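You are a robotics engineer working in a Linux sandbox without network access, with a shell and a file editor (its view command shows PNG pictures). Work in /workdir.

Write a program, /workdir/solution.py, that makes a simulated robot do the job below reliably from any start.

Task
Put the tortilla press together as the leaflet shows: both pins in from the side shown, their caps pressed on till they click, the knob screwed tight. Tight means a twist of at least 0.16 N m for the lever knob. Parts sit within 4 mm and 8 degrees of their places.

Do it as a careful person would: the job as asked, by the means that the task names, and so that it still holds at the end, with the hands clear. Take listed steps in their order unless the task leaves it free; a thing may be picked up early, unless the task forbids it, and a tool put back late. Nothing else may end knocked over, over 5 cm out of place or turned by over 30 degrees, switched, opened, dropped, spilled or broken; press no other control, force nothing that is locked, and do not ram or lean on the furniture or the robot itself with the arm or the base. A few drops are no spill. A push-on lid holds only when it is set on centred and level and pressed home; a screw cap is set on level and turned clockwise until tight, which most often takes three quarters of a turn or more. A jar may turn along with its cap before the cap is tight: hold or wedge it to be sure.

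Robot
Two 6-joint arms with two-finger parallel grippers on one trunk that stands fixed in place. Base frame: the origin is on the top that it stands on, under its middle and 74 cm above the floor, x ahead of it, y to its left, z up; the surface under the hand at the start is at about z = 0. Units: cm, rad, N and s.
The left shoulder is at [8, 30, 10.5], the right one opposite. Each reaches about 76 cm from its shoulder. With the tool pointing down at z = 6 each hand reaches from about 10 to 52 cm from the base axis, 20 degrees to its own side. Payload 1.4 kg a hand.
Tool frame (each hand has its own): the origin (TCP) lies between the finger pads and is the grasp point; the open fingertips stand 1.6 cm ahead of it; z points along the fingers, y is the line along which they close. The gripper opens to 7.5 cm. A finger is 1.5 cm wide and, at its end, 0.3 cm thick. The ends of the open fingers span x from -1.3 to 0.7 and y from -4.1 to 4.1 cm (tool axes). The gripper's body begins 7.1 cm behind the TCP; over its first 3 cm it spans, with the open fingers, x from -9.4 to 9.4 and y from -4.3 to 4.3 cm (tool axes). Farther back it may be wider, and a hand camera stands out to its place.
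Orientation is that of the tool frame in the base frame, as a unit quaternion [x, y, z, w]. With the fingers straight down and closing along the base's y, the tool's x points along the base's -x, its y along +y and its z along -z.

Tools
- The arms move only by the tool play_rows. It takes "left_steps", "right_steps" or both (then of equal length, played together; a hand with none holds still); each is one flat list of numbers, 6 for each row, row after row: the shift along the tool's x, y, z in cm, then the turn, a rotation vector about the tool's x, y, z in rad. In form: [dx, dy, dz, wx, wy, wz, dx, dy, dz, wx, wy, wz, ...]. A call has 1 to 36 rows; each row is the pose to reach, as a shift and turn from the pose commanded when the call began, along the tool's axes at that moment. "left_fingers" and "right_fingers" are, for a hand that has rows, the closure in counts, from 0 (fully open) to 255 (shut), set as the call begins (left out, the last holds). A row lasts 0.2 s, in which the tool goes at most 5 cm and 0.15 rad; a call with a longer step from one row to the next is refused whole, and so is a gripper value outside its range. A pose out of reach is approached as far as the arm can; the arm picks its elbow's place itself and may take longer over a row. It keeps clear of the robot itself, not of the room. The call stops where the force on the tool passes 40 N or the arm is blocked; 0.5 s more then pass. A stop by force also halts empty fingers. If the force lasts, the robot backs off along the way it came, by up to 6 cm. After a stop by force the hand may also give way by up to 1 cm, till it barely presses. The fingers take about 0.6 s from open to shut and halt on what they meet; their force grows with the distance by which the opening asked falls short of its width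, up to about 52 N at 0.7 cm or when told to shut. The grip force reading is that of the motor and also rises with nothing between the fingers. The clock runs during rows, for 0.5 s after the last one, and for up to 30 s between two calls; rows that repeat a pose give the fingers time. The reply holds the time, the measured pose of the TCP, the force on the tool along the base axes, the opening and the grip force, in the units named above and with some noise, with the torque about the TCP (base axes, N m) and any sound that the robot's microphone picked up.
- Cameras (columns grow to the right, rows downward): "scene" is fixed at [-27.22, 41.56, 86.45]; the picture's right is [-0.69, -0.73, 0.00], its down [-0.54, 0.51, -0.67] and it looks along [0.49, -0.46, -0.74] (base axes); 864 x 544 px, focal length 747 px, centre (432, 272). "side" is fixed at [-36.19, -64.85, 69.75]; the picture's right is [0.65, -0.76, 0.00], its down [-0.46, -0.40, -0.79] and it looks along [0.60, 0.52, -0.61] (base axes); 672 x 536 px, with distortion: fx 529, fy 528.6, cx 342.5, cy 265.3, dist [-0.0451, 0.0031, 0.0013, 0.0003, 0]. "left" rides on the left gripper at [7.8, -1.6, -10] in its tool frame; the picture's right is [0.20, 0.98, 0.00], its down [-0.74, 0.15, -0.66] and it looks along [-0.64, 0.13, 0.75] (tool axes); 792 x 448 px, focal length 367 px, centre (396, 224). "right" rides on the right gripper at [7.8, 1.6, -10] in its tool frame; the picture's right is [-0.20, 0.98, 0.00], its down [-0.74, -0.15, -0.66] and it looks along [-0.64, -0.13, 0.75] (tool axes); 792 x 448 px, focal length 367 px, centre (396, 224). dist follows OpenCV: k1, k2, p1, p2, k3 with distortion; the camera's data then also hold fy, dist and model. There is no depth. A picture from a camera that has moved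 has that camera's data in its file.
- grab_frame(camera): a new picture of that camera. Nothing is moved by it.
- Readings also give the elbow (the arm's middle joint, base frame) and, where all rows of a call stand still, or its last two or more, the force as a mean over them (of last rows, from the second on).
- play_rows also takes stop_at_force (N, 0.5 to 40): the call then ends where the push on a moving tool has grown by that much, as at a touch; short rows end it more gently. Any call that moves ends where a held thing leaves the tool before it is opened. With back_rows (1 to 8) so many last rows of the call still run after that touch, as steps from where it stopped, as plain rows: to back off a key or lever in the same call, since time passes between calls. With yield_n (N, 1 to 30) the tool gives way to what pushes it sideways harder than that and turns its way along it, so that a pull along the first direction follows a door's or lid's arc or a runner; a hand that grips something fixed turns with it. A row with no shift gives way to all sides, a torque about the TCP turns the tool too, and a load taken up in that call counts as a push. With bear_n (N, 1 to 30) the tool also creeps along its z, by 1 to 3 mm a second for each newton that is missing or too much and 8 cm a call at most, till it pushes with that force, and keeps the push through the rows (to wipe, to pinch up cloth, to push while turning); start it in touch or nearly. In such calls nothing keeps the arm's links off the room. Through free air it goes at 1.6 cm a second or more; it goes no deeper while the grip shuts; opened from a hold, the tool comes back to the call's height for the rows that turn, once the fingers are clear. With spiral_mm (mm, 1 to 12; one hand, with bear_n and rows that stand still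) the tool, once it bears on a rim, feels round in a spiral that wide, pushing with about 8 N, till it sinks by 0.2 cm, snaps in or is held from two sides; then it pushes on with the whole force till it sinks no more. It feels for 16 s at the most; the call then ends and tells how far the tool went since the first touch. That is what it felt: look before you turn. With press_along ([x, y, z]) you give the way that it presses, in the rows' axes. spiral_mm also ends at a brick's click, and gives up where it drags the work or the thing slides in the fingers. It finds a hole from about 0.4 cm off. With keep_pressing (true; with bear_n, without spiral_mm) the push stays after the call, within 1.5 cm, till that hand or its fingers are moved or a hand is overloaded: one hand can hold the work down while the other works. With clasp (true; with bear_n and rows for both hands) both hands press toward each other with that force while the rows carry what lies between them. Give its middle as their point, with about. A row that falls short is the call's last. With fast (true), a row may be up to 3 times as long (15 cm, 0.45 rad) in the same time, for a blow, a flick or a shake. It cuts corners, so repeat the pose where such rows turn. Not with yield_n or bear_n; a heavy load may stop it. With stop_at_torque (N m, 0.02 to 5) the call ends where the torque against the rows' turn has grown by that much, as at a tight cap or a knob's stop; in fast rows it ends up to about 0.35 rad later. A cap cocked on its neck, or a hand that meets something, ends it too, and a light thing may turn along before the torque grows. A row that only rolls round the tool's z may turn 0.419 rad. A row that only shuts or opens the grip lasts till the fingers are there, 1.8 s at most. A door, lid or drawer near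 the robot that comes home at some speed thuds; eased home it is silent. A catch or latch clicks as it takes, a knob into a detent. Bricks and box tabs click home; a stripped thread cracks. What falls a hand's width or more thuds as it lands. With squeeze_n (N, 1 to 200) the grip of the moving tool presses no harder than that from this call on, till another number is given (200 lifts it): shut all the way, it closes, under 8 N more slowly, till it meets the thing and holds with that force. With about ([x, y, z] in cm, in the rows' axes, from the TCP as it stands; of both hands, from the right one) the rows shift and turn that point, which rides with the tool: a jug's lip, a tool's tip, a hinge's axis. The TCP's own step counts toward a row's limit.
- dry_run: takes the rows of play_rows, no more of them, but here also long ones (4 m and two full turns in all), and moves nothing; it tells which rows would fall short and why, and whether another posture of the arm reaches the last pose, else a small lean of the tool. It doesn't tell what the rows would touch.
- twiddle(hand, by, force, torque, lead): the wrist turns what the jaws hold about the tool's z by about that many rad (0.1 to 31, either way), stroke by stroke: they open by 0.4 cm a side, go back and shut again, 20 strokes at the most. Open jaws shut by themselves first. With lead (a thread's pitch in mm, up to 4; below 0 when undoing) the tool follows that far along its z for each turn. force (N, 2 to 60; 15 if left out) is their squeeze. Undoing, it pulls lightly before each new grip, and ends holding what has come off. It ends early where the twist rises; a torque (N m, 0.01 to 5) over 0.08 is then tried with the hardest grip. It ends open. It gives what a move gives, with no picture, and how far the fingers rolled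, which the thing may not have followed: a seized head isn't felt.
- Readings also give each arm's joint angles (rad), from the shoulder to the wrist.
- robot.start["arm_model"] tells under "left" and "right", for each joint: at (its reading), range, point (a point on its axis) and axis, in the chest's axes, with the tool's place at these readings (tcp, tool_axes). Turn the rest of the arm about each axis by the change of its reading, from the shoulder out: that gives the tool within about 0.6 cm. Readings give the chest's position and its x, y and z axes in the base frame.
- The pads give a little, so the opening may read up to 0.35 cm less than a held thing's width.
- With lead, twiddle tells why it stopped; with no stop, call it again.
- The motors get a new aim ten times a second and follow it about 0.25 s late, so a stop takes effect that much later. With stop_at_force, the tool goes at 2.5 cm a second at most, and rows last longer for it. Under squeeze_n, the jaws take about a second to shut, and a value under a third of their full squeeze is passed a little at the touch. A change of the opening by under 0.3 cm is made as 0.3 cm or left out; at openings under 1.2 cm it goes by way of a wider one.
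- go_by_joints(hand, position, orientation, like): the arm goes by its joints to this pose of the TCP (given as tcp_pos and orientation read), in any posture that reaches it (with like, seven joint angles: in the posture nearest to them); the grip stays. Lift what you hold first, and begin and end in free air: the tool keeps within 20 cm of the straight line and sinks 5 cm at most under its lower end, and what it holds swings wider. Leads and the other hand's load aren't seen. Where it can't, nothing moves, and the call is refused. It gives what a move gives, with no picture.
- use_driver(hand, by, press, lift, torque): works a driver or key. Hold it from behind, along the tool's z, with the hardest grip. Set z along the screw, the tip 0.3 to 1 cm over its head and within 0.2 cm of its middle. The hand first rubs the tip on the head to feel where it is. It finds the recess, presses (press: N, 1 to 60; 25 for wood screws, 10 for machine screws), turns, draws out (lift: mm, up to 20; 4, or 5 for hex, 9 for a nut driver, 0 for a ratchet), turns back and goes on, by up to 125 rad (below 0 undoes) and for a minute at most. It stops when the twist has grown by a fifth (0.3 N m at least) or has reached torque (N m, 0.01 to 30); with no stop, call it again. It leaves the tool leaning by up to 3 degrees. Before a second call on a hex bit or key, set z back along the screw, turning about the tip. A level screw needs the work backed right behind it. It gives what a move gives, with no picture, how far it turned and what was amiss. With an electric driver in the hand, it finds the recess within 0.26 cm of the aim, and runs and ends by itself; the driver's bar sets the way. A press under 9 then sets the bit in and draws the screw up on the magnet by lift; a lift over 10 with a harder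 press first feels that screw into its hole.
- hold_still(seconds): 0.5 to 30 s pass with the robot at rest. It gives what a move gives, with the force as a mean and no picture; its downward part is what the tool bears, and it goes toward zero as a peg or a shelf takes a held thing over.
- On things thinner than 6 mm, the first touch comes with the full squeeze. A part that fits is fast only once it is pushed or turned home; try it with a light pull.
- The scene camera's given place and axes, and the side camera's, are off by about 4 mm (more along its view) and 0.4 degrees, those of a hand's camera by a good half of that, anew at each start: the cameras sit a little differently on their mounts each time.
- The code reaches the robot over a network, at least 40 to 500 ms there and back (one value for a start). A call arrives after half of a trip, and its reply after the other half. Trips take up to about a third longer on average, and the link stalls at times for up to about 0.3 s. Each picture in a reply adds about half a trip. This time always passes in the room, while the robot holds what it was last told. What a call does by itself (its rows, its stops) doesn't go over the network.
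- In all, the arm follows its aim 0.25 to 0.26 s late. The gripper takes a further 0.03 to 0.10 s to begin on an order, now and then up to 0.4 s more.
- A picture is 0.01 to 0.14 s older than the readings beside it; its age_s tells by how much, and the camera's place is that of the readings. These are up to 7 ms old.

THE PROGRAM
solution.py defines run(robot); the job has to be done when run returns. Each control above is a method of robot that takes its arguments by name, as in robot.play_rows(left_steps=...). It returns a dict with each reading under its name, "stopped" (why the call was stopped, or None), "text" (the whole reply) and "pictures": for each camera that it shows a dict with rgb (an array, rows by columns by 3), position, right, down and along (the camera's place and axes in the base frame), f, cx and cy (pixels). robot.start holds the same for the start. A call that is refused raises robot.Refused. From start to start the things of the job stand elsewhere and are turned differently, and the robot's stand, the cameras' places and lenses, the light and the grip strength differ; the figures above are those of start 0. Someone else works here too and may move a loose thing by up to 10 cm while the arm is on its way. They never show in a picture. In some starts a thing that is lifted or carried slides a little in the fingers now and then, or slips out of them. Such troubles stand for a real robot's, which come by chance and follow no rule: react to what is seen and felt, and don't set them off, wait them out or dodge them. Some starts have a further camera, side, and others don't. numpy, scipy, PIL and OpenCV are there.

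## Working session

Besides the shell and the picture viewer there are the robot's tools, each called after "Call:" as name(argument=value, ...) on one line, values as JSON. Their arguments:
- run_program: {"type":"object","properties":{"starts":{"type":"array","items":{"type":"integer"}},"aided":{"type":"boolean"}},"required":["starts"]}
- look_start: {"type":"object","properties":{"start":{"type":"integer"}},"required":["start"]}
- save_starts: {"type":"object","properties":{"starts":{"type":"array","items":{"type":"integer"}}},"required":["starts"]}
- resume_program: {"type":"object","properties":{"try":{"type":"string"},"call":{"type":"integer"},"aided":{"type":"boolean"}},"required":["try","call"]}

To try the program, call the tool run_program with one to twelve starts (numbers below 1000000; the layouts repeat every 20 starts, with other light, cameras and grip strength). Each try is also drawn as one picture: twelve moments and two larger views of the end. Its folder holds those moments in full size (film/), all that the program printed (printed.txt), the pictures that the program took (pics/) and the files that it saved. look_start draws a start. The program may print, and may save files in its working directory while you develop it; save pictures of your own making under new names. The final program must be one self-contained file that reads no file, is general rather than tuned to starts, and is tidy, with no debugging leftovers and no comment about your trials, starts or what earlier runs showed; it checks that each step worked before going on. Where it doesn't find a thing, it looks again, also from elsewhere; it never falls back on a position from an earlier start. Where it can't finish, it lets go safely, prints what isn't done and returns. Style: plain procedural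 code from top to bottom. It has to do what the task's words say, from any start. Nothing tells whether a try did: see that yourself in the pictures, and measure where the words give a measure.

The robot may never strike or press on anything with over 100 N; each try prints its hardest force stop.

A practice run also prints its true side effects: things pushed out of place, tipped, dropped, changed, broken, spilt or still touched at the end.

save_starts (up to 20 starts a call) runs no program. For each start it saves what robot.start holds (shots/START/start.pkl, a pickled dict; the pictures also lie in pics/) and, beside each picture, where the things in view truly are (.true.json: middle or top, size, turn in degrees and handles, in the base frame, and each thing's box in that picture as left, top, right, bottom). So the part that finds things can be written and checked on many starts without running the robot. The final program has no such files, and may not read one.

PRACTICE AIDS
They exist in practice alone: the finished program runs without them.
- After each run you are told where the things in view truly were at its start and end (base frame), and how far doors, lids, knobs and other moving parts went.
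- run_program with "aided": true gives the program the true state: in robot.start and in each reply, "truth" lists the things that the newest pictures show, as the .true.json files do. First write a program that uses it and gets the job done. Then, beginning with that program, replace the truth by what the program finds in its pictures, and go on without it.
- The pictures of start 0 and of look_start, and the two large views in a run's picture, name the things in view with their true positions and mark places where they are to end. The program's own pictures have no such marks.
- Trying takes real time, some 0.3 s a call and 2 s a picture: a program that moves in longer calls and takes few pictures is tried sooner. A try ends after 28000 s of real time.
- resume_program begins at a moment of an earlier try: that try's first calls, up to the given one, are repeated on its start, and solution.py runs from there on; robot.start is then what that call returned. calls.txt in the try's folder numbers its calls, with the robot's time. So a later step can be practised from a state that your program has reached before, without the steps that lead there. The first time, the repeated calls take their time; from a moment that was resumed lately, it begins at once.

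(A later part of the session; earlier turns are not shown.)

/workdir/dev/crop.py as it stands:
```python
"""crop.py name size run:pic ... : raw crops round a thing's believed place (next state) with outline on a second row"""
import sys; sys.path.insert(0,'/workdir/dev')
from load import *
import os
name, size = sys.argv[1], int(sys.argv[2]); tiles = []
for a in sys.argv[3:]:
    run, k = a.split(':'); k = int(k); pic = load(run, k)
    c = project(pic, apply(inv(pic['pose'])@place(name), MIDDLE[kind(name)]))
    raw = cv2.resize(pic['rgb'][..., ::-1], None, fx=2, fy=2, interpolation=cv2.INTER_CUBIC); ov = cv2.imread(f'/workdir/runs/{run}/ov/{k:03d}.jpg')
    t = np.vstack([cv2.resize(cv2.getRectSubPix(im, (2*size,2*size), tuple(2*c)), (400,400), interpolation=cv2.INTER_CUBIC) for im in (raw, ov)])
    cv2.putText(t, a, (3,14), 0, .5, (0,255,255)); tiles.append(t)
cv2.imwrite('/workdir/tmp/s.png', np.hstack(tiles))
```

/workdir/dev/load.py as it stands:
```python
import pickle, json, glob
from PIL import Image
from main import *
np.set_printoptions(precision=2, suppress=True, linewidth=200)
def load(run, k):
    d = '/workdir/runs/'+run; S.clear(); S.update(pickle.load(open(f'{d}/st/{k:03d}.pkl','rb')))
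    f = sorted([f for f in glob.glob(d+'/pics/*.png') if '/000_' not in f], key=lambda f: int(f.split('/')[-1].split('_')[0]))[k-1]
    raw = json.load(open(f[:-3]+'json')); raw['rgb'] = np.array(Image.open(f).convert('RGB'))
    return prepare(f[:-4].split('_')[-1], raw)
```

Call:
run_program(starts=[0,41,43,44,45,46,50,51,54,55,56,58], aided=true)

```text
start 0: the program ran to its end; ended at 1426 s after 522 calls; force stops 0; side effects: none; picture: runs/014_start0/film.png
truly, at the start (base frame, cm): press base middle [29.6, -12.1, 3.9], turned -55.0 degrees; upper press plate middle [35.4, 24.0, 2.0], turned -144.0 degrees; press lever middle [30.3, -35.0, 1.9], turned -90.0 degrees; hinge pin middle [35.3, -46.4, 1.3], turned -101.0 degrees; hinge pin middle [41.3, -46.3, 1.3], turned -101.0 degrees; lever knob middle [15.8, -47.6, 2.3], turned 31.0 degrees; pin cap middle [19.2, 18.5, 1.3], turned 171.0 degrees; pin cap middle [19.2, 12.0, 1.3], turned 171.0 degrees; blue plate tray middle [31.2, 19.5, 0.8], turned -90.0 degrees; blue lever tray middle [30.8, -42.0, 0.8], turned -90.0 degrees; teal t-shirt middle [28.9, 48.7, 4.0], its own corners (two of the hem, then the upper outer ends) [[29.1, 40.9, 0.5], [28.9, 47.4, 0.5], [38.0, 53.5, 0.5], [21.0, 42.9, 0.5]], the middle of its top edge [30.5, 56.0, 1.6], 18% lying open; pink washing basket middle [29.2, 48.0, 3.5], turned -90.0 degrees; orange napkin middle [53.6, 48.0, 2.0], its own corners [[45.4, 53.6, 0.5], [48.0, 40.0, 0.5], [59.2, 39.1, 2.7], [62.5, 56.1, 2.2]], 31% lying open; white linen basket middle [53.9, 48.0, 2.3], turned -90.0 degrees; press leaflet middle [58.8, -10.0, 13.3], turned -90.0 degrees; yellow t-shirt middle [29.8, -68.0, 3.9], its own corners (two of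 the hem, then the upper outer ends) [[29.1, -72.9, 0.6], [30.8, -68.4, 0.5], [37.9, -62.7, 0.5], [19.2, -69.7, 0.5]], the middle of its top edge [28.8, -63.8, 1.1], 18% lying open
truly, at the end (base frame, cm): press base middle [27.5, -8.1, 3.9], turned -93.0 degrees; upper press plate middle [26.0, -8.0, 4.0], turned -93.0 degrees; press lever middle [26.3, -8.1, 7.1], turned -92.0 degrees; hinge pin middle [17.2, -7.8, 3.3], turned 177.0 degrees; hinge pin middle [37.7, -8.6, 6.6], turned -87.0 degrees; lever knob middle [15.5, -7.7, 9.4], turned 133.0 degrees; pin cap middle [17.3, -4.0, 3.3], turned 177.0 degrees; pin cap middle [37.9, -4.8, 6.6], turned -3.0 degrees; blue lever tray middle [30.8, -42.0, 0.8], turned -90.0 degrees; blue plate tray middle [31.2, 19.5, 0.8], turned -90.0 degrees; teal t-shirt middle [28.9, 48.7, 4.0], its own corners (two of the hem, then the upper outer ends) [[29.1, 40.9, 0.5], [28.9, 47.4, 0.5], [38.0, 53.5, 0.5], [21.0, 42.9, 0.5]], the middle of its top edge [30.5, 56.0, 1.6], 18% lying open; pink washing basket middle [29.2, 48.0, 3.5], turned -90.0 degrees; orange napkin middle [53.6, 48.0, 2.0], its own corners [[45.4, 53.6, 0.5], [48.0, 40.0, 0.5], [59.2, 39.1, 2.7], [62.5, 56.1, 2.2]], 31% lying open; white linen basket middle [53.9, 48.0, 2.3], turned -90.0 degrees; press leaflet middle [58.8, -10.0, 13.3], turned -90.0 degrees; yellow t-shirt middle [29.8, -68.0, 3.9], its own corners (two of the hem, then the upper outer ends) [[29.1, -72.9, 0.6], [30.8, -68.4, 0.5], [37.9, -62.7, 0.5], [19.2, -69.7, 0.5]], the middle of its top edge [28.8, -63.8, 1.1], 18% lying open
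The press is put together.

start 41: the simulator could not run this start; take another

start 43: the program ran to its end; ended at 1781 s after 570 calls; force stops 0; side effects: none; picture: runs/014_start43/film.png
truly, at the start (base frame, cm): press base middle [24.2, -0.5, 3.9], turned -77.0 degrees; upper press plate middle [40.3, 31.5, 2.0], turned -90.0 degrees; press lever middle [34.6, -23.0, 1.9], turned -87.0 degrees; hinge pin middle [40.2, -34.1, 1.3], turned -99.0 degrees; hinge pin middle [46.2, -33.8, 1.3], turned -99.0 degrees; lever knob middle [23.8, -36.6, 2.3], turned 94.0 degrees; pin cap middle [24.2, 28.5, 1.3], turned 172.0 degrees; pin cap middle [24.2, 22.0, 1.3], turned 172.0 degrees; blue plate tray middle [36.2, 29.5, 0.8], turned -90.0 degrees; blue lever tray middle [35.5, -29.9, 0.8], turned -87.0 degrees; yellow t-shirt middle [34.8, -58.0, 3.9], its own corners (two of the hem, then the upper outer ends) [[34.1, -62.9, 0.6], [35.8, -58.4, 0.5], [42.9, -52.7, 0.5], [24.2, -59.7, 0.5]], the middle of its top edge [33.8, -53.8, 1.1], 18% lying open; pink washing basket middle [34.2, 58.0, 3.5], turned -90.0 degrees; teal t-shirt middle [33.9, 58.7, 4.0], its own corners (two of the hem, then the upper outer ends) [[34.1, 50.9, 0.5], [33.9, 57.4, 0.5], [43.0, 63.5, 0.5], [26.0, 52.9, 0.5]], the middle of its top edge [35.5, 66.0, 1.6], 18% lying open; blue washing basket middle [34.2, -58.0, 3.5], turned -90.0 degrees; orange napkin middle [58.6, 58.0, 2.0], its own corners [[50.4, 63.6, 0.5], [53.0, 50.0, 0.5], [64.2, 49.1, 2.7], [67.5, 66.1, 2.2]], 31% lying open; white linen basket middle [58.9, 58.0, 2.3], turned -90.0 degrees
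truly, at the end (base frame, cm): press base middle [27.0, 1.6, 3.9], turned -92.0 degrees; upper press plate middle [25.5, 1.6, 4.0], turned -93.0 degrees; press lever middle [34.6, -23.0, 1.9], turned -87.0 degrees; hinge pin middle [40.2, -34.1, 1.3], turned -99.0 degrees; hinge pin middle [16.7, 1.6, 3.4], turned -2.0 degrees; lever knob middle [23.8, -36.6, 2.3], turned 94.0 degrees; pin cap middle [21.6, 26.3, 1.3], turned 173.0 degrees; pin cap middle [27.3, 29.0, 1.3], turned -155.0 degrees; blue plate tray middle [33.6, 27.6, 0.8], turned -89.0 degrees; blue lever tray middle [35.5, -29.9, 0.8], turned -87.0 degrees; teal t-shirt middle [33.9, 58.7, 4.0], its own corners (two of the hem, then the upper outer ends) [[34.1, 50.9, 0.5], [33.9, 57.4, 0.5], [43.0, 63.5, 0.5], [26.0, 52.9, 0.5]], the middle of its top edge [35.5, 66.0, 1.6], 18% lying open; yellow t-shirt middle [34.8, -58.0, 3.9], its own corners (two of the hem, then the upper outer ends) [[34.1, -62.9, 0.6], [35.8, -58.4, 0.5], [42.9, -52.7, 0.5], [24.2, -59.7, 0.5]], the middle of its top edge [33.8, -53.8, 1.1], 18% lying open; pink washing basket middle [34.2, 58.0, 3.5], turned -90.0 degrees; blue washing basket middle [34.2, -58.0, 3.5], turned -90.0 degrees; orange napkin middle [58.6, 58.0, 2.0], its own corners [[50.4, 63.6, 0.5], [53.0, 50.0, 0.5], [64.2, 49.1, 2.7], [67.5, 66.1, 2.2]], 31% lying open; green dish towel middle [58.8, -58.4, 2.2], its own corners [[67.5, -51.9, 0.5], [50.7, -49.2, 0.5], [50.3, -63.8, 0.5], [67.5, -66.2, 0.5]], 25% lying open
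Trouble (fit the first cap): the cap did not find its pin
Trouble (fit the first cap): the base had moved
Trouble (draw back): the base was not found
Trouble (fit the first cap): the cap did not click
Trouble (draw back): the base had moved
Trouble (fit the first cap): the left hand cannot reach
Trouble (draw back): the left hand cannot reach
Not done: fit the first cap, fit the lever, fit the second pin, fit the second cap, fit the knob, straighten the lever

start 44: the program did not end by itself; ended at 53 s after 28 calls; force stops 0; side effects: none; picture: runs/014_start44/film.png
truly, at the start (base frame, cm): press base middle [21.2, -10.7, 3.9], turned 74.0 degrees; upper press plate middle [35.3, 21.5, 2.0], turned -90.0 degrees; press lever middle [29.5, -32.6, 1.9], turned -90.0 degrees; hinge pin middle [34.6, -44.0, 1.3], turned -101.0 degrees; hinge pin middle [40.6, -43.9, 1.3], turned -101.0 degrees; lever knob middle [15.6, -49.5, 2.3], turned -53.0 degrees; pin cap middle [19.2, 18.5, 1.3], turned 172.0 degrees; pin cap middle [19.2, 12.0, 1.3], turned 172.0 degrees; blue plate tray middle [31.2, 19.5, 0.8], turned -90.0 degrees; blue lever tray middle [30.1, -39.6, 0.8], turned -90.0 degrees; teal t-shirt middle [28.9, 48.7, 4.0], its own corners (two of the hem, then the upper outer ends) [[29.1, 40.9, 0.5], [28.9, 47.4, 0.5], [38.0, 53.5, 0.5], [21.0, 42.9, 0.5]], the middle of its top edge [30.5, 56.0, 1.6], 18% lying open; pink washing basket middle [29.2, 48.0, 3.5], turned -90.0 degrees; orange napkin middle [53.6, 48.0, 2.0], its own corners [[45.4, 53.6, 0.5], [48.0, 40.0, 0.5], [59.2, 39.1, 2.7], [62.5, 56.1, 2.2]], 31% lying open; white linen basket middle [53.9, 48.0, 2.3], turned -90.0 degrees; press leaflet middle [58.8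, -10.0, 13.3], turned -90.0 degrees; yellow t-shirt middle [29.8, -68.0, 3.9], its own corners (two of the hem, then the upper outer ends) [[29.1, -72.9, 0.6], [30.8, -68.4, 0.5], [37.9, -62.7, 0.5], [19.2, -69.7, 0.5]], the middle of its top edge [28.8, -63.8, 1.1], 18% lying open
truly, at the end (base frame, cm): press base middle [21.2, -10.7, 3.9], turned 74.0 degrees; upper press plate middle [35.3, 21.5, 2.0], turned -90.0 degrees; press lever middle [29.5, -32.6, 1.9], turned -90.0 degrees; hinge pin middle [34.6, -44.0, 1.3], turned -101.0 degrees; hinge pin middle [40.6, -43.9, 1.3], turned -101.0 degrees; lever knob middle [15.6, -49.5, 2.3], turned -53.0 degrees; pin cap middle [19.2, 18.5, 1.3], turned 172.0 degrees; pin cap middle [19.2, 12.0, 1.3], turned 172.0 degrees; blue plate tray middle [31.2, 19.5, 0.8], turned -90.0 degrees; blue lever tray middle [30.1, -39.6, 0.8], turned -90.0 degrees; yellow t-shirt middle [29.8, -68.0, 3.9], its own corners (two of the hem, then the upper outer ends) [[29.1, -72.9, 0.6], [30.8, -68.4, 0.5], [37.9, -62.7, 0.5], [19.2, -69.7, 0.5]], the middle of its top edge [28.8, -63.8, 1.1], 18% lying open; blue washing basket middle [29.2, -68.0, 3.5], turned -90.0 degrees; pink washing basket middle [29.2, 48.0, 3.5], turned -90.0 degrees; teal t-shirt middle [28.9, 48.7, 4.0], its own corners (two of the hem, then the upper outer ends) [[29.1, 40.9, 0.5], [28.9, 47.4, 0.5], [38.0, 53.5, 0.5], [21.0, 42.9, 0.5]], the middle of its top edge [30.5, 56.0, 1.6], 18% lying open; orange napkin middle [53.6, 48.0, 2.0], its own corners [[45.4, 53.6, 0.5], [48.0, 40.0, 0.5], [59.2, 39.1, 2.7], [62.5, 56.1, 2.2]], 31% lying open; white linen basket middle [53.9, 48.0, 2.3], turned -90.0 degrees

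start 45: the program ran to its end; ended at 655 s after 242 calls; force stops 0; side effects: none; picture: runs/014_start45/film.png
truly, at the start (base frame, cm): press base middle [29.4, -4.6, 3.9], turned -75.0 degrees; upper press plate middle [41.4, 21.5, 2.0], turned 14.0 degrees; press lever middle [35.7, -27.5, 1.9], turned -90.0 degrees; hinge pin middle [40.7, -39.0, 1.3], turned -102.0 degrees; hinge pin middle [46.7, -39.0, 1.3], turned -102.0 degrees; lever knob middle [21.1, -42.5, 2.3], turned 31.0 degrees; pin cap middle [24.2, 23.5, 1.3], turned 172.0 degrees; pin cap middle [24.2, 17.0, 1.3], turned 172.0 degrees; blue plate tray middle [36.2, 24.5, 0.8], turned -90.0 degrees; blue lever tray middle [36.2, -34.5, 0.8], turned -90.0 degrees; teal t-shirt middle [33.9, 53.7, 4.0], its own corners (two of the hem, then the upper outer ends) [[34.1, 45.9, 0.5], [33.9, 52.4, 0.5], [43.0, 58.5, 0.5], [26.0, 47.9, 0.5]], the middle of its top edge [35.5, 61.0, 1.6], 18% lying open; pink washing basket middle [34.2, 53.0, 3.5], turned -90.0 degrees; orange napkin middle [58.6, 53.0, 2.0], its own corners [[50.4, 58.6, 0.5], [53.0, 45.0, 0.5], [64.2, 44.1, 2.7], [67.5, 61.1, 2.2]], 31% lying open; white linen basket middle [58.9, 53.0, 2.3], turned -90.0 degrees; press leaflet middle [63.8, -5.0, 13.3], turned -90.0 degrees; yellow t-shirt middle [34.8, -63.0, 3.9], its own corners (two of the hem, then the upper outer ends) [[34.1, -67.9, 0.6], [35.8, -63.4, 0.5], [42.9, -57.7, 0.5], [24.2, -64.7, 0.5]], the middle of its top edge [33.8, -58.8, 1.1], 18% lying open
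truly, at the end (base frame, cm): press base middle [27.0, -1.1, 3.9], turned -92.0 degrees; upper press plate middle [25.5, -1.0, 4.0], turned -92.0 degrees; press lever middle [35.3, -18.4, 1.5], turned -89.0 degrees; hinge pin middle [16.7, -0.8, 3.3], turned 178.0 degrees; hinge pin middle [46.7, -39.0, 1.3], turned -101.0 degrees; lever knob middle [21.1, -42.5, 2.3], turned 31.0 degrees; pin cap middle [16.9, 3.0, 3.3], turned 177.0 degrees; pin cap middle [24.2, 17.0, 1.3], turned 172.0 degrees; blue lever tray middle [36.2, -34.5, 0.8], turned -90.0 degrees; blue plate tray middle [36.2, 24.5, 0.8], turned -90.0 degrees; teal t-shirt middle [33.9, 53.7, 4.0], its own corners (two of the hem, then the upper outer ends) [[34.1, 45.9, 0.5], [33.9, 52.4, 0.5], [43.0, 58.5, 0.5], [26.0, 47.9, 0.5]], the middle of its top edge [35.5, 61.0, 1.6], 18% lying open; pink washing basket middle [34.2, 53.0, 3.5], turned -90.0 degrees; yellow t-shirt middle [34.8, -63.0, 3.9], its own corners (two of the hem, then the upper outer ends) [[34.1, -67.9, 0.6], [35.8, -63.4, 0.5], [42.9, -57.7, 0.5], [24.2, -64.7, 0.5]], the middle of its top edge [33.8, -58.8, 1.1], 18% lying open; blue washing basket middle [34.2, -63.0, 3.5], turned -90.0 degrees; orange napkin middle [58.6, 53.0, 2.0], its own corners [[50.4, 58.6, 0.5], [53.0, 45.0, 0.5], [64.2, 44.1, 2.7], [67.5, 61.1, 2.2]], 31% lying open; white linen basket middle [58.9, 53.0, 2.3], turned -90.0 degrees
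Trouble (fit the lever): the lever slipped out of the right hand
Trouble (fit the lever): the lever cannot be gripped where it lies
Trouble (fit the lever): the lever cannot be gripped where it lies
Trouble (fit the lever): the lever cannot be gripped where it lies
Not done: fit the lever, fit the second pin, fit the second cap, fit the knob, straighten the lever

start 46: the program ran to its end; ended at 1389 s after 486 calls; force stops 0; side effects: none; picture: runs/014_start46/film.png
truly, at the start (base frame, cm): press base middle [32.2, 8.6, 3.9], turned -73.0 degrees; upper press plate middle [39.7, 34.8, 2.0], turned -34.0 degrees; press lever middle [34.7, -13.1, 1.9], turned -91.0 degrees; hinge pin middle [39.6, -24.6, 1.3], turned -102.0 degrees; hinge pin middle [45.6, -24.6, 1.3], turned -102.0 degrees; lever knob middle [24.5, -27.1, 2.3], turned -104.0 degrees; pin cap middle [23.3, 38.1, 1.3], turned 172.0 degrees; pin cap middle [23.3, 31.6, 1.3], turned 172.0 degrees; blue plate tray middle [35.4, 39.1, 0.8], turned -91.0 degrees; blue lever tray middle [35.1, -20.1, 0.8], turned -91.0 degrees; yellow t-shirt middle [34.8, -48.0, 3.9], its own corners (two of the hem, then the upper outer ends) [[34.1, -52.9, 0.6], [35.8, -48.4, 0.5], [42.9, -42.7, 0.5], [24.2, -49.7, 0.5]], the middle of its top edge [33.8, -43.8, 1.1], 18% lying open; blue washing basket middle [34.2, -48.0, 3.5], turned -90.0 degrees; green dish towel middle [58.8, -48.4, 2.2], its own corners [[67.5, -41.9, 0.5], [50.7, -39.2, 0.5], [50.3, -53.8, 0.5], [67.5, -56.2, 0.5]], 25% lying open; grey linen basket middle [58.9, -48.0, 2.3], turned -90.0 degrees; press leaflet middle [63.8, 10.0, 13.3], turned -90.0 degrees; pink washing basket middle [34.2, 68.0, 3.5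], turned -90.0 degrees
truly, at the end (base frame, cm): press base middle [29.0, 5.2, 3.9], turned -90.0 degrees; upper press plate middle [27.5, 5.1, 4.0], turned -90.0 degrees; press lever middle [27.9, 5.1, 7.1], turned -90.0 degrees; hinge pin middle [39.3, 5.2, 6.6], turned -10.0 degrees; hinge pin middle [18.7, 5.0, 3.3], turned 0.0 degrees; lever knob middle [17.0, 5.0, 9.4], turned 40.0 degrees; pin cap middle [18.7, 8.8, 3.3], turned 178.0 degrees; pin cap middle [39.2, 9.0, 6.6], turned 0.0 degrees; blue plate tray middle [35.4, 39.1, 0.8], turned -91.0 degrees; blue lever tray middle [35.1, -20.1, 0.8], turned -91.0 degrees; yellow t-shirt middle [34.8, -48.0, 3.9], its own corners (two of the hem, then the upper outer ends) [[34.1, -52.9, 0.6], [35.8, -48.4, 0.5], [42.9, -42.7, 0.5], [24.2, -49.7, 0.5]], the middle of its top edge [33.8, -43.8, 1.1], 18% lying open; blue washing basket middle [34.2, -48.0, 3.5], turned -90.0 degrees; green dish towel middle [58.8, -48.4, 2.2], its own corners [[67.5, -41.9, 0.5], [50.7, -39.2, 0.5], [50.3, -53.8, 0.5], [67.5, -56.2, 0.5]], 25% lying open; grey linen basket middle [58.9, -48.0, 2.3], turned -90.0 degrees; press leaflet middle [63.8, 10.0, 13.3], turned -90.0 degrees; teal t-shirt middle [33.9, 68.7, 4.0], its own corners (two of the hem, then the upper outer ends) [[34.1, 60.9, 0.5], [33.9, 67.4, 0.5], [43.0, 73.5, 0.5], [26.0, 62.9, 0.5]], the middle of its top edge [35.5, 76.0, 1.6], 18% lying open
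The press is put together.

start 50: the program ran to its end; ended at 1816 s after 657 calls; force stops 0; side effects: none; picture: runs/014_start50/film.png
truly, at the start (base frame, cm): press base middle [28.7, 7.3, 3.9], turned 78.0 degrees; upper press plate middle [41.2, 36.6, 2.0], turned 1.0 degrees; press lever middle [34.8, -13.7, 1.9], turned -92.0 degrees; hinge pin middle [39.4, -25.3, 1.3], turned -104.0 degrees; hinge pin middle [45.4, -25.5, 1.3], turned -104.0 degrees; lever knob middle [22.3, -24.1, 2.3], turned 175.0 degrees; pin cap middle [24.2, 38.5, 1.3], turned 172.0 degrees; pin cap middle [24.2, 32.0, 1.3], turned 172.0 degrees; blue plate tray middle [36.2, 39.5, 0.8], turned -90.0 degrees; blue lever tray middle [35.0, -20.7, 0.8], turned -92.0 degrees; yellow t-shirt middle [34.8, -48.0, 3.9], its own corners (two of the hem, then the upper outer ends) [[34.1, -52.9, 0.6], [35.8, -48.4, 0.5], [42.9, -42.7, 0.5], [24.2, -49.7, 0.5]], the middle of its top edge [33.8, -43.8, 1.1], 18% lying open; blue washing basket middle [34.2, -48.0, 3.5], turned -90.0 degrees; green dish towel middle [58.8, -48.4, 2.2], its own corners [[67.5, -41.9, 0.5], [50.7, -39.2, 0.5], [50.3, -53.8, 0.5], [67.5, -56.2, 0.5]], 25% lying open; grey linen basket middle [58.9, -48.0, 2.3], turned -90.0 degrees; press leaflet middle [63.8, 10.0, 13.3], turned -90.0 degrees; pink washing basket middle [34.2, 68.0, 3.5], turned -90.0 degrees
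truly, at the end (base frame, cm): press base middle [27.6, 7.2, 3.9], turned -100.0 degrees; upper press plate middle [26.0, 6.9, 4.0], turned -103.0 degrees; press lever middle [26.5, 7.3, 7.1], turned -100.0 degrees; hinge pin middle [37.7, 5.4, 6.6], turned -173.0 degrees; hinge pin middle [17.5, 8.9, 3.4], turned -12.0 degrees; lever knob middle [29.9, -28.2, 2.3], turned 173.0 degrees; pin cap middle [38.4, 9.1, 6.6], turned -13.0 degrees; pin cap middle [18.2, 12.6, 3.4], turned 170.0 degrees; blue plate tray middle [36.2, 39.5, 0.8], turned -90.0 degrees; blue lever tray middle [35.0, -20.7, 0.8], turned -92.0 degrees; yellow t-shirt middle [34.8, -48.0, 3.9], its own corners (two of the hem, then the upper outer ends) [[34.1, -52.9, 0.6], [35.8, -48.4, 0.5], [42.9, -42.7, 0.5], [24.2, -49.7, 0.5]], the middle of its top edge [33.8, -43.8, 1.1], 18% lying open; blue washing basket middle [34.2, -48.0, 3.5], turned -90.0 degrees; green dish towel middle [58.8, -48.4, 2.2], its own corners [[67.5, -41.9, 0.5], [50.7, -39.2, 0.5], [50.3, -53.8, 0.5], [67.5, -56.2, 0.5]], 25% lying open; grey linen basket middle [58.9, -48.0, 2.3], turned -90.0 degrees; teal t-shirt middle [33.9, 68.7, 4.0], its own corners (two of the hem, then the upper outer ends) [[34.1, 60.9, 0.5], [33.9, 67.4, 0.5], [43.0, 73.5, 0.5], [26.0, 62.9, 0.5]], the middle of its top edge [35.5, 76.0, 1.6], 18% lying open; press leaflet middle [63.8, 10.0, 13.3], turned -90.0 degrees
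Trouble (fit the first pin): the fingers met something at the pin
Trouble (fit the first cap): the cap did not find its pin
Trouble (fit the knob): the press cannot be held
Trouble (fit the knob): the press cannot be held
Trouble (fit the knob): the press cannot be held
Trouble (fit the knob): the left hand found no free way
Not done: fit the knob, straighten the lever

start 51: the program ran to its end; ended at 1340 s after 509 calls; force stops 0; side effects: none; picture: runs/014_start51/film.png
truly, at the start (base frame, cm): press base middle [20.4, -8.5, 3.9], turned -77.0 degrees; upper press plate middle [33.7, 20.0, 2.0], turned 16.0 degrees; press lever middle [29.4, -34.0, 1.9], turned -90.0 degrees; hinge pin middle [34.5, -45.4, 1.3], turned -101.0 degrees; hinge pin middle [40.5, -45.3, 1.3], turned -101.0 degrees; lever knob middle [14.5, -50.1, 2.3], turned -45.0 degrees; pin cap middle [19.2, 18.5, 1.3], turned 172.0 degrees; pin cap middle [19.2, 12.0, 1.3], turned 172.0 degrees; blue plate tray middle [31.2, 19.5, 0.8], turned -90.0 degrees; blue lever tray middle [29.9, -41.0, 0.8], turned -90.0 degrees; teal t-shirt middle [28.9, 48.7, 4.0], its own corners (two of the hem, then the upper outer ends) [[29.1, 40.9, 0.5], [28.9, 47.4, 0.5], [38.0, 53.5, 0.5], [21.0, 42.9, 0.5]], the middle of its top edge [30.5, 56.0, 1.6], 18% lying open; pink washing basket middle [29.2, 48.0, 3.5], turned -90.0 degrees; orange napkin middle [53.6, 48.0, 2.0], its own corners [[45.4, 53.6, 0.5], [48.0, 40.0, 0.5], [59.2, 39.1, 2.7], [62.5, 56.1, 2.2]], 31% lying open; white linen basket middle [53.9, 48.0, 2.3], turned -90.0 degrees; press leaflet middle [58.8, -10.0, 13.3], turned -90.0 degrees; yellow t-shirt middle [29.8, -68.0, 3.9], its own corners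 (two of the hem, then the upper outer ends) [[29.1, -72.9, 0.6], [30.8, -68.4, 0.5], [37.9, -62.7, 0.5], [19.2, -69.7, 0.5]], the middle of its top edge [28.8, -63.8, 1.1], 18% lying open
truly, at the end (base frame, cm): press base middle [26.6, -6.1, 3.9], turned -91.0 degrees; upper press plate middle [25.1, -6.0, 4.0], turned -91.0 degrees; press lever middle [25.4, -6.1, 7.1], turned -90.0 degrees; hinge pin middle [36.8, -6.3, 6.5], turned -6.0 degrees; hinge pin middle [16.3, -6.0, 3.3], turned 179.0 degrees; lever knob middle [14.6, -6.1, 9.4], turned 90.0 degrees; pin cap middle [36.9, -2.5, 6.6], turned -1.0 degrees; pin cap middle [16.3, -2.3, 3.3], turned 0.0 degrees; blue lever tray middle [29.9, -41.0, 0.8], turned -90.0 degrees; blue plate tray middle [31.2, 19.5, 0.8], turned -90.0 degrees; teal t-shirt middle [28.9, 48.7, 4.0], its own corners (two of the hem, then the upper outer ends) [[29.1, 40.9, 0.5], [28.9, 47.4, 0.5], [38.0, 53.5, 0.5], [21.0, 42.9, 0.5]], the middle of its top edge [30.5, 56.0, 1.6], 18% lying open; pink washing basket middle [29.2, 48.0, 3.5], turned -90.0 degrees; orange napkin middle [53.6, 48.0, 2.0], its own corners [[45.4, 53.6, 0.5], [48.0, 40.0, 0.5], [59.2, 39.1, 2.7], [62.5, 56.1, 2.2]], 31% lying open; white linen basket middle [53.9, 48.0, 2.3], turned -90.0 degrees; press leaflet middle [58.8, -10.0, 13.3], turned -90.0 degrees; yellow t-shirt middle [29.8, -68.0, 3.9], its own corners (two of the hem, then the upper outer ends) [[29.1, -72.9, 0.6], [30.8, -68.4, 0.5], [37.9, -62.7, 0.5], [19.2, -69.7, 0.5]], the middle of its top edge [28.8, -63.8, 1.1], 18% lying open
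The press is put together.

start 54: the simulator could not run this start; take another

start 55: the simulator could not run this start; take another

start 56: the simulator could not run this start; take another

start 58: the program ran to its end; ended at 1530 s after 547 calls; force stops 0; side effects: none; picture: runs/014_start58/film.png
truly, at the start (base frame, cm): press base middle [38.4, 5.4, 3.9], turned -89.0 degrees; upper press plate middle [39.2, 29.1, 2.0], turned 98.0 degrees; press lever middle [35.0, -17.6, 1.9], turned -88.0 degrees; hinge pin middle [40.3, -28.9, 1.3], turned -100.0 degrees; hinge pin middle [46.3, -28.7, 1.3], turned -100.0 degrees; lever knob middle [20.2, -32.6, 2.3], turned -55.0 degrees; pin cap middle [24.2, 33.4, 1.3], turned 173.0 degrees; pin cap middle [24.2, 26.9, 1.3], turned 173.0 degrees; blue plate tray middle [36.2, 34.4, 0.8], turned -90.0 degrees; blue lever tray middle [35.7, -24.6, 0.8], turned -88.0 degrees; yellow t-shirt middle [34.8, -53.0, 3.9], its own corners (two of the hem, then the upper outer ends) [[34.1, -57.9, 0.6], [35.8, -53.4, 0.5], [42.9, -47.7, 0.5], [24.2, -54.7, 0.5]], the middle of its top edge [33.8, -48.8, 1.1], 18% lying open; blue washing basket middle [34.2, -53.0, 3.5], turned -90.0 degrees; green dish towel middle [58.8, -53.4, 2.2], its own corners [[67.5, -46.9, 0.5], [50.7, -44.2, 0.5], [50.3, -58.8, 0.5], [67.5, -61.2, 0.5]], 25% lying open; grey linen basket middle [58.9, -53.0, 2.3], turned -90.0 degrees; press leaflet middle [63.8, 5.0, 13.3], turned -90.0 degrees; pink washing basket middle [34.2, 63.0, 3.5], turned -90.0 degrees
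truly, at the end (base frame, cm): press base middle [27.9, 1.4, 3.9], turned -90.0 degrees; upper press plate middle [26.4, 1.3, 4.0], turned -90.0 degrees; press lever middle [26.7, 1.5, 7.1], turned -89.0 degrees; hinge pin middle [17.6, 1.3, 3.3], turned -180.0 degrees; hinge pin middle [38.1, 1.4, 6.6], turned -179.0 degrees; lever knob middle [15.9, 1.4, 9.4], turned 148.0 degrees; pin cap middle [38.1, 5.2, 6.6], turned -105.0 degrees; pin cap middle [17.6, 5.0, 3.3], turned -180.0 degrees; blue plate tray middle [36.2, 34.4, 0.8], turned -90.0 degrees; blue lever tray middle [35.7, -24.6, 0.8], turned -88.0 degrees; yellow t-shirt middle [34.8, -53.0, 3.9], its own corners (two of the hem, then the upper outer ends) [[34.1, -57.9, 0.6], [35.8, -53.4, 0.5], [42.9, -47.7, 0.5], [24.2, -54.7, 0.5]], the middle of its top edge [33.8, -48.8, 1.1], 18% lying open; blue washing basket middle [34.2, -53.0, 3.5], turned -90.0 degrees; teal t-shirt middle [33.9, 63.7, 4.0], its own corners (two of the hem, then the upper outer ends) [[34.1, 55.9, 0.5], [33.9, 62.4, 0.5], [43.0, 68.5, 0.5], [26.0, 57.9, 0.5]], the middle of its top edge [35.5, 71.0, 1.6], 18% lying open; pink washing basket middle [34.2, 63.0, 3.5], turned -90.0 degrees; green dish towel middle [58.8, -53.4, 2.2], its own corners [[67.5, -46.9, 0.5], [50.7, -44.2, 0.5], [50.3, -58.8, 0.5], [67.5, -61.2, 0.5]], 25% lying open; grey linen basket middle [58.9, -53.0, 2.3], turned -90.0 degrees
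Trouble (fit the first cap): the cap did not click
The press is put together.
```

```bash
cd /workdir; free -m | head -2; df -h . | tail -1; tail -3 runs/014_start44/log.txt | cut -c1-150; cat runs/014_start44/printed.txt | tail -3; sed -n '/STAGE fit the first pin/,/TROUBLE/p' runs/014_start43/log.txt | cut -c1-125 | grep -v "s  fingers" | sed -n '8,52p'
```

```text
               total        used        free      shared  buff/cache   available
Mem:            3984         358        3401          13         454        3626
/dev/vda        252G  4.4G   77G   6% /
24 45s  obs p15 r lever 0.70/0.70/0.41/0.39/0.70 new  sur 1 d 0.75 0.6 r 24 err[-0.82 0.38 -0.05] yaw 0.1
28 53s  fingers right 0.63 [-0.03 0.12 0.26] [0.04 -0.21 -0.07]
28 53s  obs p18 r knob 0.53/0.53/0.53 new  sur 3 d 0.93 0.5 r 20 err[-0.83 0.20 0.03]
106 319s  obs p39 r base 0.63/0.64   sur 1 d 0.06 0.2 r 27 err[0.21 0.09 0.05] yaw -1.2
110 334s  obs p40 l base 0.54/0.54   sur 15 d 0.54 0.9 r 24 err[0.10 -0.17 0.04] yaw -1.0
110 334s  obs p40 l pin 1 0.65/0.65   sur 1 d 0.15 0.3 r 29 err[-0.01 0.08 0.02]
114 362s  obs p41 l base 0.61/0.62   sur 10 d 0.85 1.1 r 25 err[0.21 -0.33 0.04] yaw -1.1
114 362s  obs p41 l pin 1 0.52/0.53   sur 2 d 0.09 0.4 r 29 err[0.12 -0.08 0.04]
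120 384s feel [0.00 0.00] [-0.00 0.74 0.05]
121 384s  obs p42 l base 0.64/0.65   sur 0 d 0.03 0.1 r 25 err[0.18 -0.34 0.04] yaw -1.1
123 390s  obs p43 l base 0.64/0.64   sur 0 d 0.01 0.1 r 25 err[0.18 -0.34 0.05] yaw -1.0
123 390s push 0 [-0.08 1.97 0.09] [-0.24 0.07 0.10]
125 396s  obs p44 l base 0.63/0.64   sur 0 d 0.01 0.1 r 25 err[0.18 -0.34 0.05] yaw -1.0
125 396s push 0 [-0.05 3.35 0.09] [-0.01 -0.03 0.02]
127 403s  obs p45 l base 0.60/0.61   sur 0 d 0.01 0.0 r 25 err[0.17 -0.34 0.05] yaw -1.0
127 403s push 0 [-0.06 4.66 0.04] [-0.26 -0.12 0.02]
129 409s  obs p46 l base 0.56/0.57   sur 0 d 0.01 0.0 r 25 err[0.18 -0.35 0.05] yaw -1.1
129 409s push 0 [-0.06 5.51 0.08] [-0.26 0.03 -0.13]
133 416s STAGE fit the first cap wall 1222 cpu 102
139 428s  obs p49 l cap 1 0.71/0.73/0.70/0.68/0.73 new  sur 2 d 0.20 1.2 r 21 err[0.49 -0.10 -0.02]
142 441s  obs p50 l cap 1 0.71/0.73   sur 3 d 0.32 0.9 r 19 err[0.52 -0.30 -0.01]
142 441s ends -0.75 0.60
146 452s  obs p51 l cap 1 0.69/0.70   sur 2 d 0.26 0.7 r 17 err[0.45 -0.09 0.02]
148 456s  obs p52 l cap 1 0.68/0.69   sur 4 d 0.15 0.8 r 15 err[0.47 0.04 0.02]
153 468s  grasp left cap 1 [-0.05 -0.02 -0.08] [-0.05 0.87 0.20] gap 1.66 57.80
155 471s  obs p53 l cap 1 0.62/0.65   sur 1 d 0.14 1.5 r 14 err[0.55 0.05 0.02]
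157 475s  obs p54 l base 0.60/0.60   sur 3 d 0.10 0.3 r 27 err[0.20 -0.38 0.02] yaw -1.1
159 479s  obs p55 l cap 1 0.59/0.59   sur 0 d 0.03 0.2 r 14 err[0.30 0.15 0.18]
159 479s  obs p55 l base 0.59/0.60   sur 3 d 0.08 0.2 r 24 err[0.22 -0.37 0.02] yaw -1.1
161 485s  obs p56 l base 0.59/0.59   sur 2 d 0.05 0.2 r 23 err[0.23 -0.37 0.02] yaw -1.2
161 485s  obs p56 l cap 1 0.56/0.58   sur 0 d 0.02 0.2 r 14 err[0.31 0.08 0.18]
165 499s  obs p57 r base 0.61/0.61   sur 4 d 0.32 0.3 r 18 err[0.25 -0.37 0.03] yaw -1.1
165 499s  obs p57 r cap 1 0.00/0.00  UNSEEN sur 0 d 0.00 0.0 r 27 err[0.21 0.15 0.30]
168 510s  obs p58 r base 0.57/0.57   sur 8 d 0.42 0.6 r 25 err[0.23 -0.33 0.03] yaw -1.2
168 510s  obs p58 r cap 1 0.68/0.68   sur 7 d 0.55 1.5 r 22 err[0.21 -0.35 0.36]
170 516s  obs p59 r base 0.60/0.60   sur 2 d 0.08 0.4 r 30 err[0.22 -0.33 0.03] yaw -1.2
170 516s  obs p59 r cap 1 0.62/0.69 LOOSE  sur 0 d 0.21 1.1 r 24 err[0.17 -0.23 0.19]
174 532s home [-0.05 0.13 0.10 0.00 -0.00 0.00]
181 558s cap [0.00 0.00] [-0.39 -0.37 -0.82 0.05 0.02 0.00]
182 558s  obs p60 l cap 1 0.60/0.63   sur 1 d 0.18 2.6 r 14 err[0.21 -0.34 0.27]
189 585s cap [0.00 0.16] [-0.66 -0.39 -0.44 0.04 0.02 -0.00]
190 585s  obs p61 l cap 1 0.56/0.55   sur 0 d 0.01 0.5 r 14 err[0.17 -0.29 0.31]
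197 612s cap [-0.14 0.08] [-0.48 -0.28 -0.42 0.05 0.02 0.01]
198 612s  obs p62 l cap 1 0.55/0.56   sur 0 d 0.01 0.4 r 14 err[0.21 -0.21 0.35]
205 640s cap [-0.14 -0.08] [-0.51 -0.35 -0.52 0.05 0.01 0.01]
206 640s  obs p63 l cap 1 0.57/0.57   sur 0 d 0.01 0.3 r 14 err[0.20 -0.19 0.34]
213 668s cap [-0.00 -0.16] [0.00 -0.46 -0.52 0.04 0.00 0.01]
214 668s  obs p64 l cap 1 0.54/0.57   sur 0 d 0.01 0.2 r 14 err[0.21 -0.12 0.31]
```

```bash
cd /workdir; grep "s cap \[\|TROUBLE\|press \|home\| play " runs/014_start43/log.txt | cut -c1-110 | sed -n '7,60p'; python3 dev/crop.py 'cap 1' 110 014_start43:56 014_start43:58 014_start43:59 014_start43:60 014_start43:61 014_start43:65
```

```text
221 695s cap [0.14 -0.08] [-0.19 -0.55 -0.52 0.04 0.01 -0.00]
229 723s cap [0.14 0.08] [-0.20 -0.49 -0.37 0.04 0.02 0.00]
237 750s cap [0.00 0.32] [-0.45 -0.53 -0.12 0.04 0.02 0.00]
244 776s cap [-0.19 0.26] [-0.68 -0.51 -0.15 0.04 0.01 0.00]
252 803s cap [-0.30 0.10] [-0.71 -0.49 -0.35 0.04 0.02 0.00]
260 831s cap [-0.30 -0.10] [-0.63 -0.54 -0.39 0.04 0.01 0.00]
268 860s cap [-0.19 -0.26] [-0.42 -0.56 -0.55 0.03 0.01 0.00]
276 887s cap [-0.00 -0.32] [0.07 -0.66 -0.54 0.03 -0.00 0.01]
284 915s cap [0.19 -0.26] [-0.07 -0.68 -0.56 0.03 0.01 0.00]
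289 932s cap [0.30 -0.10] [-0.05 -0.63 -0.46 0.03 0.02 0.00]
295 953s cap [0.30 0.10] [-0.04 -0.62 -0.23 0.04 0.01 0.00]
300 971s cap [0.19 0.26] [-0.06 -0.62 -0.09 0.04 0.01 0.00]
301 971s TROUBLE the cap did not find its pin
311 990s TROUBLE the base had moved
346 1117s TROUBLE the base was not found
364 1176s home [0.05 -0.12 -0.17 -0.01 0.00 -0.00]
368 1192s cap [0.00 0.00] [-0.84 -0.48 -0.59 0.04 0.04 0.01]
374 1212s cap [0.00 0.16] [-0.83 -0.44 -0.58 0.05 0.04 0.00]
382 1238s cap [-0.14 0.08] [-0.84 -0.37 -0.50 0.05 0.03 0.01]
387 1256s cap [-0.14 -0.08] [-0.83 -0.41 -0.53 0.05 0.03 0.02]
395 1283s cap [-0.00 -0.16] [-0.59 -0.76 -0.82 0.04 0.02 0.00]
403 1309s cap [0.14 -0.08] [-0.53 -0.53 -0.41 0.04 0.03 0.01]
411 1336s cap [0.14 0.08] [-0.21 -0.56 -0.29 0.04 0.01 0.01]
419 1363s cap [0.00 0.32] [-0.36 -0.54 -0.10 0.04 0.01 0.01]
427 1389s cap [-0.19 0.26] [-0.80 -0.51 -0.21 0.04 0.02 0.01]
435 1416s cap [-0.30 0.10] [-0.92 -0.47 -0.25 0.04 0.02 0.01]
443 1443s cap [-0.30 -0.10] [-0.56 -0.66 -0.47 0.04 0.01 0.01]
451 1470s cap [-0.19 -0.26] [-0.49 -0.70 -0.51 0.03 0.01 0.00]
459 1496s cap [-0.00 -0.32] [-0.23 -0.71 -0.57 0.03 0.01 0.00]
467 1523s cap [0.19 -0.26] [-0.08 -0.72 -0.44 0.03 0.01 0.01]
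473 1544s cap [0.30 -0.10] [0.24 -0.76 -0.21 0.03 -0.00 0.01]
474 1545s press 4 [0.27 -0.90 0.05] [0.17 0.45 0.43] [-1.0, 2.6, -5.0] [-0.9, -3.6, -2.3]
475 1546s press 6 [0.20 -1.02 0.08] [0.22 0.46 0.48] [-2.2, 5.6, -4.0] [-0.4, -3.7, -1.2]
476 1548s press 8 [0.17 -1.08 0.09] [0.21 0.50 0.50] [-2.1, 6.2, -2.5] [-0.8, -6.4, -0.9]
477 1549s press 10 [0.15 -1.15 0.08] [0.27 0.52 0.51] [-4.3, 12.3, -7.6] [0.2, -7.2, -1.0]
478 1551s press 12 [0.13 -1.24 0.08] [0.29 0.53 0.51] [0.2, 12.0, -5.9] [-1.3, -10.6, -2.6]
479 1552s press 14 [0.12 -1.32 0.08] [0.33 0.52 0.56] [-3.8, 15.8, -7.2] [-0.6, -8.6, -0.7]
480 1553s press 16 [0.12 -1.41 0.04] [0.32 0.56 0.55] [-1.3, 17.1, -6.2] [-3.2, -15.2, 1.0]
481 1555s press 18 [0.12 -1.47 0.03] [0.41 0.56 0.59] [-1.8, 20.9, -6.7] [-5.1, -17.0, -1.4]
482 1556s press 20 [0.09 -1.50 0.03] [0.40 0.61 0.63] [2.1, 19.1, -6.6] [-3.2, -19.0, -0.8]
483 1558s   play ['left', 'right'] {} ['stopped in row 2 (right hand): the arm was blocked; the commanded pose
484 1560s press 22 [-0.24 0.07 -0.62] [0.19 0.28 0.33] [0.8, 1.1, -2.1] [-0.9, -0.9, 0.4]
486 1563s TROUBLE the cap did not click
507 1612s TROUBLE the base had moved
539 1707s home [0.10 0.19 0.28 0.01 -0.01 -0.00]
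539 1707s TROUBLE the left hand cannot reach
568 1776s TROUBLE the left hand cannot reach
```

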